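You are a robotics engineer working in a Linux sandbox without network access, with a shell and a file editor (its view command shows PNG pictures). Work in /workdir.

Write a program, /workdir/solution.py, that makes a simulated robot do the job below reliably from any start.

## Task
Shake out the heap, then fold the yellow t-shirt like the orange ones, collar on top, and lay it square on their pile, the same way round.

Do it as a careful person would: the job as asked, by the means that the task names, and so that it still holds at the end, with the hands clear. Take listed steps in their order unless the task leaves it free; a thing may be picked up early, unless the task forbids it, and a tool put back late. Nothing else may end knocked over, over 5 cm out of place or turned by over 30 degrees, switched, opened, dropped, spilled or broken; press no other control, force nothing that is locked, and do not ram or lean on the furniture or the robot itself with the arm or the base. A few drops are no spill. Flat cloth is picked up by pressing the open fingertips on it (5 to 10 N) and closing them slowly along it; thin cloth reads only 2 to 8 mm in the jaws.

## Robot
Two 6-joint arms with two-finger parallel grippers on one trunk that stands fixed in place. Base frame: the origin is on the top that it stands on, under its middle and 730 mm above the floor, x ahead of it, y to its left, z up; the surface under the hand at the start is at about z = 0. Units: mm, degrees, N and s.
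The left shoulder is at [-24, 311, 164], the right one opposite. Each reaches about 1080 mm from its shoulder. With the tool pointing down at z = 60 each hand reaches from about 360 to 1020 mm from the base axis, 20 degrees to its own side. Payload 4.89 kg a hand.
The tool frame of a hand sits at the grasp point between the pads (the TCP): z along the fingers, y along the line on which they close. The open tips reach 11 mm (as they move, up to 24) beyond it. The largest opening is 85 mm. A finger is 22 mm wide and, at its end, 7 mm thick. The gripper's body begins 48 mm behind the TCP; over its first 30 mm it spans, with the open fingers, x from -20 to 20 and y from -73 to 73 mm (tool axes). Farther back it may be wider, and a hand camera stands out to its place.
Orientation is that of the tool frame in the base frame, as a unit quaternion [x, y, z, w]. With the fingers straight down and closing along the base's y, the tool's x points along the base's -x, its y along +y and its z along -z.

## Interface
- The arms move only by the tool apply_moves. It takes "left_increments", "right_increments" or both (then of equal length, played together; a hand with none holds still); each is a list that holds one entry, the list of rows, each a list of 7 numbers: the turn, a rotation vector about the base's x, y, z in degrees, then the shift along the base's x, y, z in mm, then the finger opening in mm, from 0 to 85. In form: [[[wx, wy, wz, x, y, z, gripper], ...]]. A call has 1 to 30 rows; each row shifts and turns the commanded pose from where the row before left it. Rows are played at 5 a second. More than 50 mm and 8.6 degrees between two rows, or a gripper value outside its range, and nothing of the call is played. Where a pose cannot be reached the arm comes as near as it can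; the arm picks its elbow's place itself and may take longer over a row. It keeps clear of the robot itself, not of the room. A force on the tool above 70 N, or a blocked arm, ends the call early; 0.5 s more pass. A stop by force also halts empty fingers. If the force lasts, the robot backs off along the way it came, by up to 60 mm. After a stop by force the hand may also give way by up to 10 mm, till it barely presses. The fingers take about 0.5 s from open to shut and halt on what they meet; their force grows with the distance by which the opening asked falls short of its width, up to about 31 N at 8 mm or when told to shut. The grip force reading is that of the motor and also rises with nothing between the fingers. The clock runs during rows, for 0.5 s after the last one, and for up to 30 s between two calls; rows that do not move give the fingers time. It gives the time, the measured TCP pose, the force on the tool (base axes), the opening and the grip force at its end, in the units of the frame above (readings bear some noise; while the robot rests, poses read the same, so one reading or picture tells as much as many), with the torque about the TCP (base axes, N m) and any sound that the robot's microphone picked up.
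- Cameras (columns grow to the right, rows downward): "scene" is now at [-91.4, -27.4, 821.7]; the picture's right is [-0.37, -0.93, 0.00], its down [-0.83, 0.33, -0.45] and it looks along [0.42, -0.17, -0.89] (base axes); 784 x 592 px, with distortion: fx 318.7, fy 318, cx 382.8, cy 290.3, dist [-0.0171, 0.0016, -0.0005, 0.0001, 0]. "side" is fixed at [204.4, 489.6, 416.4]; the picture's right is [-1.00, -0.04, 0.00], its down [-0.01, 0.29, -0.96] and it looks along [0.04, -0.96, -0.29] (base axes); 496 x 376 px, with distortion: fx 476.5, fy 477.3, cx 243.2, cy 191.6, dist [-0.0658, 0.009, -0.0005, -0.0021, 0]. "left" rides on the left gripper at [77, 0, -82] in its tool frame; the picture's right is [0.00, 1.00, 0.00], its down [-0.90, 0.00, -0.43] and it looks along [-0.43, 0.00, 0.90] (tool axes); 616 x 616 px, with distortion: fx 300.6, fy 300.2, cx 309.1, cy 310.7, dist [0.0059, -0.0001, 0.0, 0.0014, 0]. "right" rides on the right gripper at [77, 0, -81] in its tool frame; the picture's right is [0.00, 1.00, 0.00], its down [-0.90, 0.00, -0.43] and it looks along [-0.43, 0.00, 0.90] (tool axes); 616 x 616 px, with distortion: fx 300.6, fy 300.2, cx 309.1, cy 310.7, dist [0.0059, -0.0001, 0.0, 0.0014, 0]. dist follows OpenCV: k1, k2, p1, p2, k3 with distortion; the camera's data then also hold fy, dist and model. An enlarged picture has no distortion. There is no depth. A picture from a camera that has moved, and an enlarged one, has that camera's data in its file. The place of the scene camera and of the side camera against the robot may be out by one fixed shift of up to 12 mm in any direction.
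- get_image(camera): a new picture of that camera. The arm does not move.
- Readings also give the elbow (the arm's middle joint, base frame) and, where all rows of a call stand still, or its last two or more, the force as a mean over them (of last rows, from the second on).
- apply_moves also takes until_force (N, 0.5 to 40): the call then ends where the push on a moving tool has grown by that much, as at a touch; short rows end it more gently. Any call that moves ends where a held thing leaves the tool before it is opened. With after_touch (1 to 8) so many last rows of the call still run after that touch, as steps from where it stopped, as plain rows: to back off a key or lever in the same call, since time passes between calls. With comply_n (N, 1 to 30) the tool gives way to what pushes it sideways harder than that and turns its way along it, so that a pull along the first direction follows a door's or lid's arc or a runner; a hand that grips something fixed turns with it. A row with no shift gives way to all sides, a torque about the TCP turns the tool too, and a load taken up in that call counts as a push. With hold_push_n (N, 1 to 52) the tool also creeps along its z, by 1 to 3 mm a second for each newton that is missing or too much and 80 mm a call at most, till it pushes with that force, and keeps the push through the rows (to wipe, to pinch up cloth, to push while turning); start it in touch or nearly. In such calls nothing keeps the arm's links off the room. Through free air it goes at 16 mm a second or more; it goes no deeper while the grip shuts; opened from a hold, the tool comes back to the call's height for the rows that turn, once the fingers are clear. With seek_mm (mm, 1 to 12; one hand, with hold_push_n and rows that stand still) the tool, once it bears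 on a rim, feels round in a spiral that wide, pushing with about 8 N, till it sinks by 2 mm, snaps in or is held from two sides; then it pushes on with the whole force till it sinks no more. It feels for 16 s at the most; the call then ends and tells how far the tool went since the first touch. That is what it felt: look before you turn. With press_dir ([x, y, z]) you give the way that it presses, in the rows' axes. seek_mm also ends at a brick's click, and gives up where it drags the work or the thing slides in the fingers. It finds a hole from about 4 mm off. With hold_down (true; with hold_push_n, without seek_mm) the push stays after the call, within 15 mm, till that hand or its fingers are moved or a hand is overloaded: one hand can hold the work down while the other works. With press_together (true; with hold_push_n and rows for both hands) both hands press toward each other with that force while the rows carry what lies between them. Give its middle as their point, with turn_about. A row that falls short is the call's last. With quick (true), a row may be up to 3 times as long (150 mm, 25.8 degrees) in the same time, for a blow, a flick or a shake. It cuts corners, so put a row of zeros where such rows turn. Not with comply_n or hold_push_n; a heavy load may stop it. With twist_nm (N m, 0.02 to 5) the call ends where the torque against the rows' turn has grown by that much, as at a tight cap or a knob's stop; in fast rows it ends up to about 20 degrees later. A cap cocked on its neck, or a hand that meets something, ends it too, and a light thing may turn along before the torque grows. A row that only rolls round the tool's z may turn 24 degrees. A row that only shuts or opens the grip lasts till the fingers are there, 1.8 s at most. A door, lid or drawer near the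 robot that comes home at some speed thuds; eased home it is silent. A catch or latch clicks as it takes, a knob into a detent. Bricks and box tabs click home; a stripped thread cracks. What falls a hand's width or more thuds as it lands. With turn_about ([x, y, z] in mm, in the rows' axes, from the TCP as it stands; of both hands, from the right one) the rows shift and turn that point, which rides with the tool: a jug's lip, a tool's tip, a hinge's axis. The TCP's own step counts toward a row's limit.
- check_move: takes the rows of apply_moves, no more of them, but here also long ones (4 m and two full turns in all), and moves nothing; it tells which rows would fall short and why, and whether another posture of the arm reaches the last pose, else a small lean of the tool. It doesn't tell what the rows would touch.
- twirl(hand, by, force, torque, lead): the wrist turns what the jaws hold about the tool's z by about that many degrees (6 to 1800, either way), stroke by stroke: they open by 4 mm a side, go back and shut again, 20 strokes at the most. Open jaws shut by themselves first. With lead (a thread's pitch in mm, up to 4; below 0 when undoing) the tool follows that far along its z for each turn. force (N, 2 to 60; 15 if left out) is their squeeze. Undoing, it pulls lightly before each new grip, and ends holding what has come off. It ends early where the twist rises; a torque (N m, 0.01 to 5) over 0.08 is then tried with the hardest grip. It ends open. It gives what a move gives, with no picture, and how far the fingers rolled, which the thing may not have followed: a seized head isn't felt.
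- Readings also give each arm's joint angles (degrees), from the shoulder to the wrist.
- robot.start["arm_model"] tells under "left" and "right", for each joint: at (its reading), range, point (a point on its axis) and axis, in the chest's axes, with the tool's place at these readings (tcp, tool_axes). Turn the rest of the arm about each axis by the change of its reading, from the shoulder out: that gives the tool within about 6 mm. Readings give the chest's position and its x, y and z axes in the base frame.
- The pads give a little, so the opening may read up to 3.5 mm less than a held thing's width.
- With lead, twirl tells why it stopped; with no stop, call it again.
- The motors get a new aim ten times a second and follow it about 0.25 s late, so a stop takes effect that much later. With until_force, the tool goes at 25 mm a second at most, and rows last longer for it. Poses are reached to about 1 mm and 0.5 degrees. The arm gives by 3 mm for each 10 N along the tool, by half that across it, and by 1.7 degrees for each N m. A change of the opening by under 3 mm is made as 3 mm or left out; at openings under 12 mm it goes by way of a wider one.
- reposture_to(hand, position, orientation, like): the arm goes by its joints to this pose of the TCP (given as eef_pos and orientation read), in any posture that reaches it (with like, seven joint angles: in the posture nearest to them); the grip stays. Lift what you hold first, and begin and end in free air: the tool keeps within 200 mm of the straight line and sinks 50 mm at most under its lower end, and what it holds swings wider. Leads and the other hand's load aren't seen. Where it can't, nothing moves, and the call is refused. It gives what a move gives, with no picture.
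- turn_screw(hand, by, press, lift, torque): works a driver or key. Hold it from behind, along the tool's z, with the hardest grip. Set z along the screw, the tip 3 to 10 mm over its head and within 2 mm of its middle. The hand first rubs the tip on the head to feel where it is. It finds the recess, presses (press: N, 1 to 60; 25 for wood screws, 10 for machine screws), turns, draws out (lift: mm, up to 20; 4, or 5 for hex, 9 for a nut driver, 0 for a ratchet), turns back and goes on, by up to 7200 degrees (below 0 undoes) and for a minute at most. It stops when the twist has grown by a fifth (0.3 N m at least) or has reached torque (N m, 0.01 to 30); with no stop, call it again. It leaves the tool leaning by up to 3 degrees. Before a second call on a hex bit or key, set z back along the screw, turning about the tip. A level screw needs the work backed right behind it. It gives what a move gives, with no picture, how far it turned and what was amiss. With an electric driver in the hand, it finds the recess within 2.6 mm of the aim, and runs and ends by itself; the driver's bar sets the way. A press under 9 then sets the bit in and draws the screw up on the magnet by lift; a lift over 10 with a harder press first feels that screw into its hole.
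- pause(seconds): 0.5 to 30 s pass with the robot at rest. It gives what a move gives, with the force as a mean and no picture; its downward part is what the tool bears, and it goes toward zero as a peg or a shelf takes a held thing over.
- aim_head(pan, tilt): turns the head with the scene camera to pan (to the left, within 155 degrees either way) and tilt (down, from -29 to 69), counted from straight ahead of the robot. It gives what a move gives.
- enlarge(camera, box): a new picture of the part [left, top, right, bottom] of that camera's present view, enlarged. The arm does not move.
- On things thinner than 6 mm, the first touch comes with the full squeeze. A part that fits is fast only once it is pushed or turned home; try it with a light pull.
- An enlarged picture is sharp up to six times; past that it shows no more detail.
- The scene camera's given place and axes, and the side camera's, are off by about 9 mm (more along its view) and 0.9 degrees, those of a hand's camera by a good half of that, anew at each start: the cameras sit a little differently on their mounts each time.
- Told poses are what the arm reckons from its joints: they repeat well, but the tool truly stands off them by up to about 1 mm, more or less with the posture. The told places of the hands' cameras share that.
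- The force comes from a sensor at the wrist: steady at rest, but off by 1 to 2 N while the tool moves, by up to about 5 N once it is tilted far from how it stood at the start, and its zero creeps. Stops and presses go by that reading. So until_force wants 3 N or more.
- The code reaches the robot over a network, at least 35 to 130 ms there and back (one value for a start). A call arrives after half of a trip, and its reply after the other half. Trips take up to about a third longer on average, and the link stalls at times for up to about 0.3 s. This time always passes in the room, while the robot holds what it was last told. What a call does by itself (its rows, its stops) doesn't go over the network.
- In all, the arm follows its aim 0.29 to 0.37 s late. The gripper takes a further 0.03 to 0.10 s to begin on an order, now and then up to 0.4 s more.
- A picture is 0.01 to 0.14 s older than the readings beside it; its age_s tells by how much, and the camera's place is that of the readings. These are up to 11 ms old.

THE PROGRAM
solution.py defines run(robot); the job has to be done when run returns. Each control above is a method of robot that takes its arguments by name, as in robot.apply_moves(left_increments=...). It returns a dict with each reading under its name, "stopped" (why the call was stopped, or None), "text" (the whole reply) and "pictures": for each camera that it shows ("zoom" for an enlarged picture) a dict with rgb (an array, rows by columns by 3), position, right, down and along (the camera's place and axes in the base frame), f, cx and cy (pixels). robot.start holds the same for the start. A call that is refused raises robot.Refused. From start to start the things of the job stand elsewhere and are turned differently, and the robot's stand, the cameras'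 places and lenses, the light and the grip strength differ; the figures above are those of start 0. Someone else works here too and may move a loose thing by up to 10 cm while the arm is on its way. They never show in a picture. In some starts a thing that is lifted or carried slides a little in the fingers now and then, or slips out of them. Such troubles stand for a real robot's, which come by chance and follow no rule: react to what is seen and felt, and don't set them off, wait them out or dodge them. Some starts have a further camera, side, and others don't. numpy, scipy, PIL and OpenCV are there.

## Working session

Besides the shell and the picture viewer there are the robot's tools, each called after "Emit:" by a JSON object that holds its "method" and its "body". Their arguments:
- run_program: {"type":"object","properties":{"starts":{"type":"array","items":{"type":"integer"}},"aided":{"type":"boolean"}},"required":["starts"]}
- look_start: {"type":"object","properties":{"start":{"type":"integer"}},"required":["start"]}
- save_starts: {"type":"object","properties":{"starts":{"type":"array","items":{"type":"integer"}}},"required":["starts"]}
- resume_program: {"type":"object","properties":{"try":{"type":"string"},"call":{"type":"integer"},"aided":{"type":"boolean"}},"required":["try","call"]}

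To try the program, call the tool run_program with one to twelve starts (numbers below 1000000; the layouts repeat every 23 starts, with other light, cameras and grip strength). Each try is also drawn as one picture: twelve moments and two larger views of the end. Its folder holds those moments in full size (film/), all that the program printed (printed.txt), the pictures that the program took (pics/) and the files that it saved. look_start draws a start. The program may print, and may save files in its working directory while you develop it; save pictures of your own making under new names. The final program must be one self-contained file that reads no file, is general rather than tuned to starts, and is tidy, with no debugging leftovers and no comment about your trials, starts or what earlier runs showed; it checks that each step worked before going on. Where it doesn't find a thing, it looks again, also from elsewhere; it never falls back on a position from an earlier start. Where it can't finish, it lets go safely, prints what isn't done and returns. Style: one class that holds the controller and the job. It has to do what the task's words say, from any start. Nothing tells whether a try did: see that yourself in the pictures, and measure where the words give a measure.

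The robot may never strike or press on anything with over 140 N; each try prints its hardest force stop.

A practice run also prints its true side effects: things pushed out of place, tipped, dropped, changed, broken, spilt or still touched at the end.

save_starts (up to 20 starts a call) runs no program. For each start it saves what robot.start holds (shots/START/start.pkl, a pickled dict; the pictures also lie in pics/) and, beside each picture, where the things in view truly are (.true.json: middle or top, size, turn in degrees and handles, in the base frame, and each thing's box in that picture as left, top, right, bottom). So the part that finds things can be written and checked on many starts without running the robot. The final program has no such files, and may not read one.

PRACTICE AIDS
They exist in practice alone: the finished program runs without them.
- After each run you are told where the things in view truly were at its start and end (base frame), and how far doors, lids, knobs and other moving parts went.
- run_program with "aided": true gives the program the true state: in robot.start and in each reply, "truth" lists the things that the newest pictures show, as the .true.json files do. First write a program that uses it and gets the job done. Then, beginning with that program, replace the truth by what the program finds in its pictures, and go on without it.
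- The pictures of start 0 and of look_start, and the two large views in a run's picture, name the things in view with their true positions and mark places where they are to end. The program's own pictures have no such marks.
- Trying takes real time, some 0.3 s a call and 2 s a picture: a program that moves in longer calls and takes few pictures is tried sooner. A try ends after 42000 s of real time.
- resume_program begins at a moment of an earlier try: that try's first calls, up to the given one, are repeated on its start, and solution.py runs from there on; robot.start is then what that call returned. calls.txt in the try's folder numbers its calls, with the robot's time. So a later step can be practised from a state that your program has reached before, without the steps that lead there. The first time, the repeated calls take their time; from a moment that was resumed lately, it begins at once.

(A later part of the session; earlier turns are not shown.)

```bash
cd /workdir; ls; ls runs | tail -5; wc -l solution.py dev/final.py; diff solution.py dev/final.py && echo same
```

```text
__pycache__
dev
pics
runs
shots
solution.py
start0
tmp
025_start70
025_start71
025_start73
025_start93
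025_start96
  1207 solution.py
  1207 dev/final.py
  2414 total
same
```

View /workdir/tmp/m1.png

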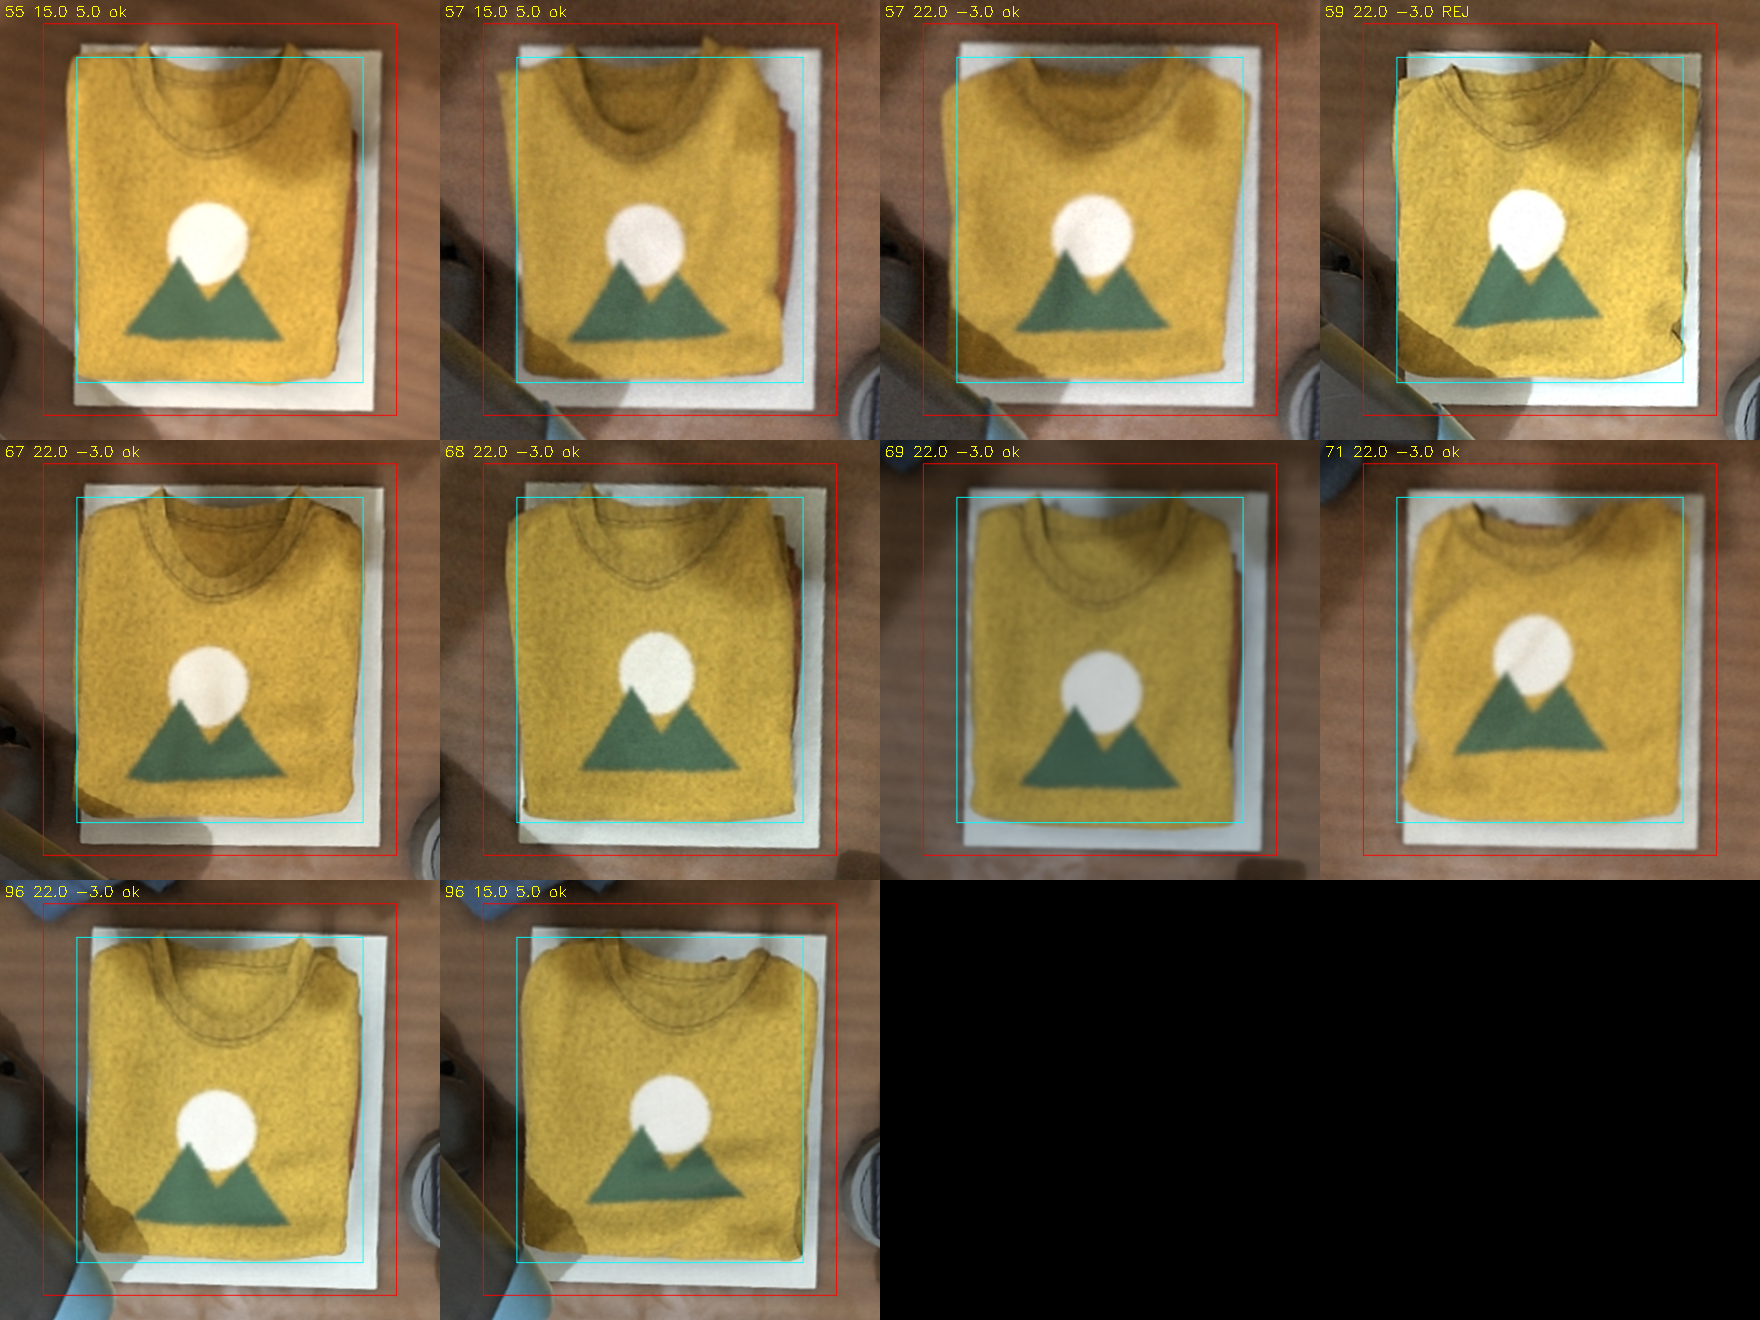

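```bash
cd /workdir; sed -n 1,420p dev/final.py
```

```text
"""Shake out the yellow t-shirt, fold it like the orange ones and lay it on their pile.

Each step begins with a look from above and does what the shirt needs next:
  1. A heap is shaken by one tip after another and laid out by two opposite ends.
  2. A shirt that lies partly open is taken by one side, shaken and laid down face up.
  3. A shirt that lies face up is taken on one fold line and laid down with both sides folded under.
  4. That strip is lifted by its waist, so that it folds in half, and laid on the pile.
A fold that does not measure up is opened and made again.
"""
import contextlib
import itertools
import math
from collections import namedtuple

import cv2
import numpy as np
from scipy import ndimage
from scipy.spatial.transform import Rotation

HANDS = ("left", "right")
SIDE = {"left": 1, "right": -1}
OTHER = {"left": "right", "right": "left"}
DOWN = np.diag([-1.0, 1.0, -1.0])   # tool axes with the fingers down, closing along y
ROW_TIME = 0.2
OPENING = 40.0                      # of the fingers for a pinch, mm
TIP = 24.0                          # shut fingertips beyond the TCP, mm

# Arm dimensions, mm.
UPPER_ARM, FOREARM, WRIST_SIDE, WRIST_AHEAD, WRIST_TO_TCP = 425.0, 392.0, 134.0, 100.0, 242.0
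ROLL = 158.0                        # the last joint is kept within so many degrees of its middle

# Top view of the table: base-frame place of its first pixel, mm per pixel, size.
MAP_X, MAP_Y, MAP_STEP, MAP_SHAPE = 760.0, 620.0, 2.0, (480, 720)

# The flat shirt, mm: across from its middle line and along from the hem. Half of the outline and its corners.
PATTERN = np.array([(0, 0), (168, 0), (175, 286), (216, 266), (279, 352), (220, 400), (156, 436),
                    (74, 468), (60, 481), (0, 471)], float)
CORNERS = {"hem": (PATTERN[1], (0.7, -0.7)), "sleeve": (PATTERN[4], (1.0, 0.1))}     # place and way out
SUN, SUN_RADIUS = 340.0, 30.0       # the white disc of the motif, on the middle line
COLLAR, LENGTH = PATTERN[8]         # a tip of the collar
UPPER_SLEEVE = 195.0                # from the middle line to where a side is held for laying the shirt out
INSET = 18.0                        # a pinch lies this far inside a corner
HEM, REACH = PATTERN[1, 0], PATTERN[:, 0].max()    # from the middle line to a hem corner and to a sleeve's tip
PLEAT, WAIST_PLEAT = 18.0, 28.0     # this much cloth stands up between the fingers; in the wide pinch at the waist

TAPER = 5.0                         # the hem end is folded this much narrower, so that it stays under the shoulders
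WAIST_INSET = 35.0                  # the pinches at the waist lie this far inside the folded sides
INWARD = 15.0                       # the hands lean inward by so many degrees while the halves hang, lest they flare

PILE_TOP = 47.0
PILE_RIM = np.array([10.0, 8.0])    # the pile's rounded ends and sides reach this far beyond the box that is fitted
PILE_SKEW, PILE_SHIFT = 2.5, 3.0    # the top shirt's middle line is turned and shifted to the left from that box
LOOSE, STRIP, PACKET = 4.0, 9.0, PILE_TOP + 13      # the stages of the shirt, by the height of its outline
TIME_LIMIT, REDO_LIMIT = 750.0, 450.0               # s; after the second, a shirt on the pile is left there
MOST_SETBACKS = 15

# Where to pinch, the yaws that the hand may have there (the best first), the way out to the cloth's edge,
# the hand's turn to come and the tilts it may have.
Grasp = namedtuple("Grasp", "place yaws out turn tilts", defaults=(np.zeros(2), 0.0, range(-50, 51, 10)))
# Both hands level: the middle and the heading of the line from the right one to the left one, its length and height;
# the speed and least number of rows on the way there; how much the hands should lean inward and forward.
Bar = namedtuple("Bar", "middle line span z speed rows inward forward", defaults=(400.0, 1, 0.0, 0.0))
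# Masks of the shirt and of its motif in the top view, and the place of the motif's sun if all of it shows.
Shirt = namedtuple("Shirt", "mask motif sun")
# A shoulder in the right hand and the hem in the left; whether on the fold line; toward which x the sleeve will hang.
Hold = namedtuple("Hold", "grasps on_line way")
# The box round a folded shirt, with the heading of its collar end; what juts out of its ends and sides;
# how far the collar is from its middle line.
Box = namedtuple("Box", "middle angle size jutting collar")


class Trouble(Exception):
    """A step did not work out; the job goes on from a fresh look."""


class NoWay(Trouble):
    """The planner found no free way; nothing has moved."""


def unit(v):
    v = np.asarray(v, float)
    return v / np.maximum(np.linalg.norm(v, axis=-1, keepdims=True), 1e-9)


def heading(v):
    return math.degrees(math.atan2(v[1], v[0]))


def direction(degrees):
    return np.array([math.cos(math.radians(degrees)), math.sin(math.radians(degrees))])


def wrap(degrees):
    return (degrees + 180.0) % 360.0 - 180.0


def turned(degrees):
    """The rows ahead and left of a frame with this heading."""
    return np.stack([direction(degrees), direction(degrees + 90)])


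def closing_along(*headings):
    """The yaws at which the fingers close along these headings."""
    return [wrap(line + quarter) for line in headings for quarter in (90, -90)]


def stop(xy=None, z=None, yaw=None, lean=None, grip=None, speed=400.0, rows=1, wish=None, firm=0.0):
    """A waypoint of the fingertips; what is left out stays.

    The planner picks a missing lean near the wish, and firm holds it there about the line on which the fingers close.
    """
    return dict(xy=xy, z=z, yaw=yaw, lean=lean, grip=grip, speed=speed, rows=rows, wish=wish, firm=firm)


class ShirtFolder:
    """The controller of both arms and the job. Poses are (x, y, z, yaw, lean to x, lean to y) of the fingertips."""

    def __init__(self, robot):
        self.robot = robot
        self.state = dict(robot.start)
        chest = np.array(self.state["chest position"], float)
        self.shoulder = {h: chest + self.state["arm_model"][h]["point"][0] for h in HANDS}
        self.grip = {h: 85.0 if self.gap(h) > 80 else self.gap(h) for h in HANDS}
        self.camera_error = {h: np.zeros(2) for h in HANDS}     # of what it sees on the table, at yaw 0
        self.wall_x, self.wall_y = np.inf, -np.inf
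        self.obstacles = {}             # name -> (middle, radius, height)
        self.pile = None                # middle, heading of the collar end, length and width
        self.stage = LOOSE
        self.repeats = self.refolds = self.setbacks = 0
        self.chance = np.random.default_rng(0)
        steps = np.arange(-80.0, 81.0, 10.0)
        leans = np.stack(np.meshgrid(steps, steps), -1).reshape(-1, 2)
        self.leans = leans[np.linalg.norm(leans, axis=1) <= 81]
        rows, cols = np.indices(MAP_SHAPE)
        self.map_xy = self.to_table(np.stack([cols, rows], -1))

    # ---------------------------------------------------------------- readings

    def call(self, name, **arguments):
        reply = getattr(self.robot, name)(**arguments)
        self.state.update(reply)
        return reply

    def gap(self, hand):
        return float(self.state[hand + "_finger_gap"])

    def force(self, hand):
        return np.array(self.state[hand + "_force"], float)

    def pose(self, hand):
        """Fingertip place, yaw and lean of a hand as one vector."""
        axes = Rotation.from_quat(self.state[hand + "_orientation"]).as_matrix()
        along = axes[:, 2]
        lean = unit(along[:2]) * math.degrees(math.acos(np.clip(-along[2], -1, 1)))
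        flat = self.axes(np.array([0, 0, 0, 0, *lean])).T @ axes
        yaw = -math.degrees(math.atan2(flat[1, 0], flat[0, 0]))
        tcp = np.array(self.state[hand + "_eef_pos"])
        facing = self.facing(hand, tcp - WRIST_TO_TCP * along)
        return np.array([*(tcp + TIP * along), facing + wrap(yaw - facing), *lean])

    # ---------------------------------------------------------------- arm model

    @staticmethod
    def axes(poses):
        """Tool axes for poses."""
        flat = np.radians(np.reshape(poses, (-1, 6)))
        zero = np.zeros(len(flat))
        lean = Rotation.from_rotvec(np.stack([flat[:, 5], -flat[:, 4], zero], 1))
        yaw = Rotation.from_rotvec(np.stack([zero, zero, flat[:, 3]], 1))
        return ((lean * yaw).as_matrix() @ DOWN).reshape(np.shape(poses)[:-1] + (3, 3))

    def facing(self, hand, wrist):
        """The yaw at which the last joint is in the middle of its range, with the wrist over a place."""
        out = wrist[:2] - self.shoulder[hand][:2]
        offset = math.degrees(math.asin(min(WRIST_SIDE / np.linalg.norm(out), 1)))
        return heading(out) + SIDE[hand] * offset

    def arm(self, hand, poses):
        """Balls that cover the arm at these poses, their radii, and how far the joints are from their ends."""
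        mirror = np.array([1.0, -SIDE[hand], 1.0])
        axes = self.axes(poses) * mirror[:, None]
        x, y, z = axes[..., 0], axes[..., 1], axes[..., 2]
        base, tip = self.shoulder[hand] * mirror, poses[..., :3] * mirror
        wrist = tip - (WRIST_TO_TCP + TIP) * z
        out = wrist - base
        radius = np.hypot(out[..., 0], out[..., 1])
        pan = np.arctan2(out[..., 1], out[..., 0]) - np.arcsin(WRIST_SIDE / np.maximum(radius, WRIST_SIDE + 1))
        zero = np.zeros_like(pan)
        ahead = np.stack([np.cos(pan), np.sin(pan), zero], -1)
        side = np.stack([-np.sin(pan), np.cos(pan), zero], -1)
        link = unit(np.cross(z, side))
        knee = wrist - WRIST_AHEAD * link
        far, high = ((knee - base) * ahead).sum(-1), knee[..., 2] - base[2]
        span = np.hypot(far, high)
        cosine = (UPPER_ARM ** 2 + span ** 2 - FOREARM ** 2) / (2 * UPPER_ARM * np.maximum(span, 1))
        rise = np.arctan2(high, far) + np.arccos(np.clip(cosine, -1, 1))
        elbow = base + UPPER_ARM * (np.cos(rise)[..., None] * ahead + np.sin(rise)[..., None] * [0, 0, 1])
        cuff = knee - 127 * side
        roll = np.degrees(np.arctan2((np.cross(link, -x) * z).sum(-1), -(link * x).sum(-1)))
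        # From the fingers up: 0-4 the hand and its camera, 5-9 the wrist, 10-14 the forearm and the elbow,
        # 15-16 the upper arm, 17-19 the shoulder and its foot.
        balls = [(tip - 45 * z, 28), (tip - 90 * z + 38 * y, 26), (tip - 90 * z - 38 * y, 26),
                 (tip + 77 * x - 106 * z, 24), (tip - 145 * z, 48),
                 (wrist + 55 * z, 44), (wrist - 20 * z, 50), (knee - 15 * link, 48), (knee - 64 * side, 44),
                 (cuff - 15 * side, 48), (0.75 * cuff + 0.25 * elbow, 42), (0.5 * cuff + 0.5 * elbow, 44),
                 (0.25 * cuff + 0.75 * elbow, 44), (elbow + 10 * side, 64), (elbow + 150 * side, 102),
                 (0.33 * base + 0.67 * elbow + 138 * side, 58), (0.67 * base + 0.33 * elbow + 138 * side, 58),
                 (base + 150 * side, 98), (base + 0 * side, 96), (base + 0 * side - [0, 0, 130], 82)]
        room = np.stack([UPPER_ARM + FOREARM - span, span - 135, radius - WRIST_SIDE - 10,
                         6 * (168 - np.abs(roll)), 300 * (0.9 - np.abs((z * side).sum(-1)))], -1)
        centres = np.stack([b[0] for b in balls], -2) * mirror
        return centres.astype(np.float32), np.array([b[1] for b in balls], np.float32), room

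    @staticmethod
    def ball_gaps(a, a_radii, b, b_radii):
        square = (a * a).sum(-1)[..., :, None] + (b * b).sum(-1)[..., None, :] - 2 * a @ np.swapaxes(b, -1, -2)
        gaps = np.sqrt(np.maximum(square, 0)) - a_radii[:, None] - b_radii
        return gaps.reshape(gaps.shape[:-2] + (-1,))

    def crowding(self, hand, poses, other=None):
        """Cost of poses by their nearness to walls, things, the robot and the joints' ends; and the least gap."""
        balls, radii, room = self.arm(hand, poses)
        moving, size = balls[..., :17, :], radii[:17]
        gaps = [room, self.wall_x - moving[..., 0] - size, moving[..., 1] - self.wall_y - size,
                moving[..., 1:, 2] - size[1:] + 10,
                self.ball_gaps(balls[..., :7, :], radii[:7], balls[..., 10:17, :], radii[10:17]) - 20,
                self.ball_gaps(balls[..., :10, :], radii[:10], balls[..., 17:, :], radii[17:])]
        mast = [8.0, 0.0] + np.clip(moving[..., 2:3] - 100, 0, 800) * [-0.16, 0.0]
        gaps.append(np.linalg.norm(moving[..., :2] - mast, axis=-1) - size - 22)
        for middle, radius, height in self.obstacles.values():
            beside = np.linalg.norm(moving[..., :2] - middle, axis=-1) - radius
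            gaps.append(np.maximum(beside, moving[..., 2] - height) - size + 15)
        if other is not None:
            other_balls = self.arm(OTHER[hand], other)[0]
            gaps.append(self.ball_gaps(balls[..., :15, :], radii[:15], other_balls[..., :18, :], radii[:18]) - 3)
        gaps = np.concatenate(gaps, -1)
        return (np.maximum(35 - gaps, 0) ** 2 + 10 * np.maximum(5 - gaps, 0) ** 2).sum(-1), gaps.min(-1)

    # ---------------------------------------------------------------- moving

    def timetable(self, routes):
        """Rows (pose, opening, wished lean, its weights) of the hands through their waypoints; free leans are NaN."""
        now = {h: np.array([*self.pose(h), self.grip[h], *self.pose(h)[4:6], 0.02, route[0]["firm"]])
               for h, route in routes.items()}
        table = {h: [now[h].copy()] for h in routes}
        for index in range(max(map(len, routes.values()))):
            goals, count = {}, 1
            for hand, route in routes.items():
                goal = now[hand].copy()
                point = route[index] if index < len(route) else stop(lean=None if np.isnan(goal[4]) else now[hand][4:6])
                goal[4:6], goal[7:] = np.nan, (0, 0, 0.02 if point["wish"] is None else 0.4, point["firm"])
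                for key, part in (("xy", slice(0, 2)), ("z", 2), ("yaw", 3), ("lean", slice(4, 6)), ("grip", 6),
                                  ("lean", slice(7, 9)), ("wish", slice(7, 9))):
                    if point[key] is not None:
                        goal[part] = point[key]
                change = goal - now[hand]
                count = max(count, point["rows"], math.ceil(abs(change[3]) / 20 - 0.1),
                            math.ceil(np.linalg.norm(change[:3]) / (point["speed"] * ROW_TIME) - 0.1))
                goals[hand] = goal
            for hand, goal in goals.items():
                rows = now[hand] + np.outer(np.arange(1, count + 1) / count, goal - now[hand])
                if not np.abs(goal[4:6] - now[hand][4:6]).max() < 3:
                    rows[:, 4:6] = np.nan
                rows[-1] = goal
                table[hand].extend(rows)
                now[hand] = goal
        return {h: np.array(rows) for h, rows in table.items()}

    def choose_leans(self, hand, rows, other):
        """Fill the free leans of a hand's rows with the smoothest ones that keep the arm clear."""
        free = np.isnan(rows[:, 4])
        if not free.any():
            return rows
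        options = np.repeat(rows[:, None, :6], len(self.leans), 1)
        options[free, :, 4:6] = self.leans + (rows[free, None, 7:9] + 5) % 10 - 5
        cost = np.zeros(options.shape[:2])
        cost[free] = self.crowding(hand, options[free], None if other is None else other[free, None, :6])[0]
        off = options[..., 4:6] - rows[:, None, 7:9]
        sideways = (off * np.array([direction(yaw) for yaw in rows[:, 3]])[:, None]).sum(-1)
        cost += rows[:, 9:10] * (off ** 2).sum(-1) + rows[:, 10:] * sideways ** 2
        total, came_from = cost[0], []
        for i in range(1, len(rows)):
            a, b = options[i, :, 4:6], options[i - 1, :, 4:6]
            steps = total + 0.6 * ((a * a).sum(1)[:, None] + (b * b).sum(1) - 2 * a @ b.T)
            came_from.append(steps.argmin(1))
            total = cost[i] + steps.min(1)
        picks = [int(total.argmin())]
        for back in reversed(came_from):
            picks.append(int(back[picks[-1]]))
        leans = options[np.arange(len(rows)), picks[::-1], 4:6]
        rows = rows.copy()
        rows[free, 4:6] = ndimage.convolve1d(leans, [0.25, 0.5, 0.25], axis=0, mode="nearest")[free]
        return rows

    def plan(self, routes):
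        """Rows (pose and opening) for the hands that move, clear of the room and of each other."""
        table = self.timetable(routes)
        count = len(next(iter(table.values())))
        plan = {h: None if h in table else np.tile(self.pose(h), (count, 1)) for h in HANDS}
        for hand in list(table) + list(table)[:len(table) - 1]:
            plan[hand] = self.choose_leans(hand, table[hand], plan[OTHER[hand]])
        turns = np.max([np.linalg.norm(np.diff(plan[h][:, 3:6], axis=0), axis=1) for h in table], 0)
        times = np.concatenate([[0]] + [i + np.arange(1, n + 1) / n
                                        for i, n in enumerate(np.maximum(np.ceil(turns / 23), 1))])
        plan = {h: np.stack([np.interp(times, np.arange(count), c) for c in plan[h].T[:7]], 1) for h in HANDS}
        for hand in table:
            gaps = self.crowding(hand, plan[hand][:, :6], plan[OTHER[hand]][:, :6])[1]
            if gaps.min() < min(gaps[0], 0) - 6:
                raise NoWay(f"no free way for the {hand} arm")
        return {h: plan[h] for h in table}

    def move(self, **routes):
        """Take the hands through their waypoints together."""
        plan, increments = self.plan(routes), {}
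        for hand, rows in plan.items():
            axes = self.axes(rows[:, :6])
            tcp = rows[:, :3] - TIP * axes[:, :, 2]
            pressing = self.force(hand)[2]
            if pressing > 3:            # the commanded pose lies under the measured one
                tcp[0, 2] -= 0.3 * min(pressing, 20)
            turns = Rotation.from_matrix(axes[1:] @ np.swapaxes(axes[:-1], 1, 2)).as_rotvec(degrees=True)
            increments[hand] = np.column_stack([turns, np.diff(tcp, axis=0), np.clip(rows[1:, 6], 0, 85)])
        for first in range(0, len(increments[hand]), 30):
            stopped = self.play({h: rows[first:first + 30] for h, rows in increments.items()}, quick=True)
            miss = max(np.linalg.norm(self.pose(h)[:3] - rows[:first + 31][-1, :3]) for h, rows in plan.items())
            if stopped or miss > 14:
                raise Trouble(f"a move ended early: {stopped or 'out of reach'}")

    def travel(self, routes):
        """Take empty hands through their waypoints: together, else one after the other."""
        for hands in (list(routes), list(routes)[:1], list(routes)[1:]):
            try:
                if hands:
                    self.move(**{h: routes[h] for h in hands})
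                    break
            except NoWay:
                continue
        else:
            raise NoWay("no free way for the arms")
        if len(hands) < len(routes):
            self.move(**{h: route for h, route in routes.items() if h not in hands})

    def play(self, increments, **options):
        """Play rows as they are; tell why they were stopped, if they were."""
        rows = {h + "_increments": [np.round(part, 3).tolist()] for h, part in increments.items()}
        try:
            reply = self.call("apply_moves", **rows, **options)
        except self.robot.Refused as refusal:
            raise Trouble(f"a move was refused: {refusal}")
        self.grip.update({h: float(part[-1][6]) for h, part in increments.items()})
        return reply["stopped"]

    # ---------------------------------------------------------------- seeing

    @staticmethod
    def to_table(pixels):
        pixels = np.asarray(pixels, float)
        return np.stack([MAP_X - MAP_STEP * pixels[..., 1], MAP_Y - MAP_STEP * pixels[..., 0]], -1)

    @staticmethod
    def to_map(points):
        points = np.asarray(points, float)
        return np.stack([MAP_Y - points[..., 1], MAP_X - points[..., 0]], -1) / MAP_STEP

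    @staticmethod
    def project(picture, points):
        """Columns and rows of base-frame points in a picture."""
        rays = np.asarray(points, np.float32) - picture["position"].astype(np.float32)
        rays = rays @ np.stack([picture["right"], picture["down"], picture["along"]], 1).astype(np.float32)
        depth = np.maximum(rays[..., 2], 1)
        x, y = np.clip(rays[..., 0] / depth, -2, 2), np.clip(rays[..., 1] / depth, -2, 2)
        k1, k2, p1, p2, _ = map(float, picture.get("dist", np.zeros(5)))
        r2 = x * x + y * y
        gain = 1 + k1 * r2 + k2 * r2 * r2
        u = x * gain + 2 * p1 * x * y + p2 * (r2 + 2 * x * x)
        v = y * gain + 2 * p2 * x * y + p1 * (r2 + 2 * y * y)
        return picture["f"] * u + picture["cx"], picture.get("fy", picture["f"]) * v + picture["cy"]

    def photograph(self, hand):
        """A hand camera's picture, with the first row that the fingers may hide."""
        picture = dict(self.call("get_image", camera=hand)["pictures"][hand])
        pose = self.pose(hand)
        edge = pose[:3] + self.axes(pose) @ [12, 0, 0 if self.gap(hand) < 70 else -10]
        picture["last_row"] = float(self.project(picture, edge)[1]) - 8
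        picture["position"] = picture["position"] - [*(self.camera_error[hand] @ turned(pose[3])), 0]
        return picture

    def top_view(self, picture, height=0.0):
        """Log colours of the plane at this height, seen from above, and where they are known."""
        u, v = self.project(picture, np.dstack([self.map_xy, np.full(MAP_SHAPE, height)]))
        rows, cols = picture["rgb"].shape[:2]
        known = (u > 1) & (u < cols - 2) & (v > 1) & (v < min(rows - 2, picture.get("last_row", rows)))
        rgb = cv2.GaussianBlur(picture["rgb"].astype(np.float32), (0, 0), 0.6)
        return np.log(cv2.remap(rgb, u, v, cv2.INTER_LINEAR) + 6), known

    def on_table(self, margin=0.0):
        return (self.map_xy[..., 0] < self.wall_x - margin) & (self.map_xy[..., 1] > self.wall_y + margin)

    def colours(self, picture, height=0.0):
        """Masks of the colours in a top view, told apart against the colour of the table."""
        logs, known = self.top_view(picture, height)
        red, blue = logs[..., 0] - logs[..., 1], logs[..., 1] - logs[..., 2]
        hue, light = blue - 1.5 * red, logs[..., 1]
        known &= self.on_table(-4)
        wood = known & (hue < 0.1) & (red > 0.1) & (red < 0.42) & (self.map_xy[..., 0] > 100)
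        if wood.sum() < 500:
            raise Trouble("the table is not in view")
        red, blue, hue, light = (c - np.median(c[wood][::7]) for c in (red, blue, hue, light))
        return dict(known=known, light=light,
                    yellow=known & (hue > 0.27) & (blue > 0.1) & (red > -0.32) & (light > -0.7),
                    green=known & (hue > 0.35) & (red <= -0.32) & (blue > -0.2) & (light > -0.7),
                    white=known & (light > 0.35) & (red < -0.15) & (blue <= 0.1),
                    orange=known & (red > 0.08) & (blue > 0.05) & (hue < 0.1) & (light + red > 0.3),
                    reddish=known & (red > 0.1) & (light > -0.9),
                    blue=known & (red < -0.36) & (blue < -0.42))

    @staticmethod
    def largest(mask):
        count, labels, stats, _ = cv2.connectedComponentsWithStats(mask.astype(np.uint8), connectivity=4)
        return labels == 1 + np.argmax(stats[1:, cv2.CC_STAT_AREA]) if count > 1 else np.zeros_like(mask)
```

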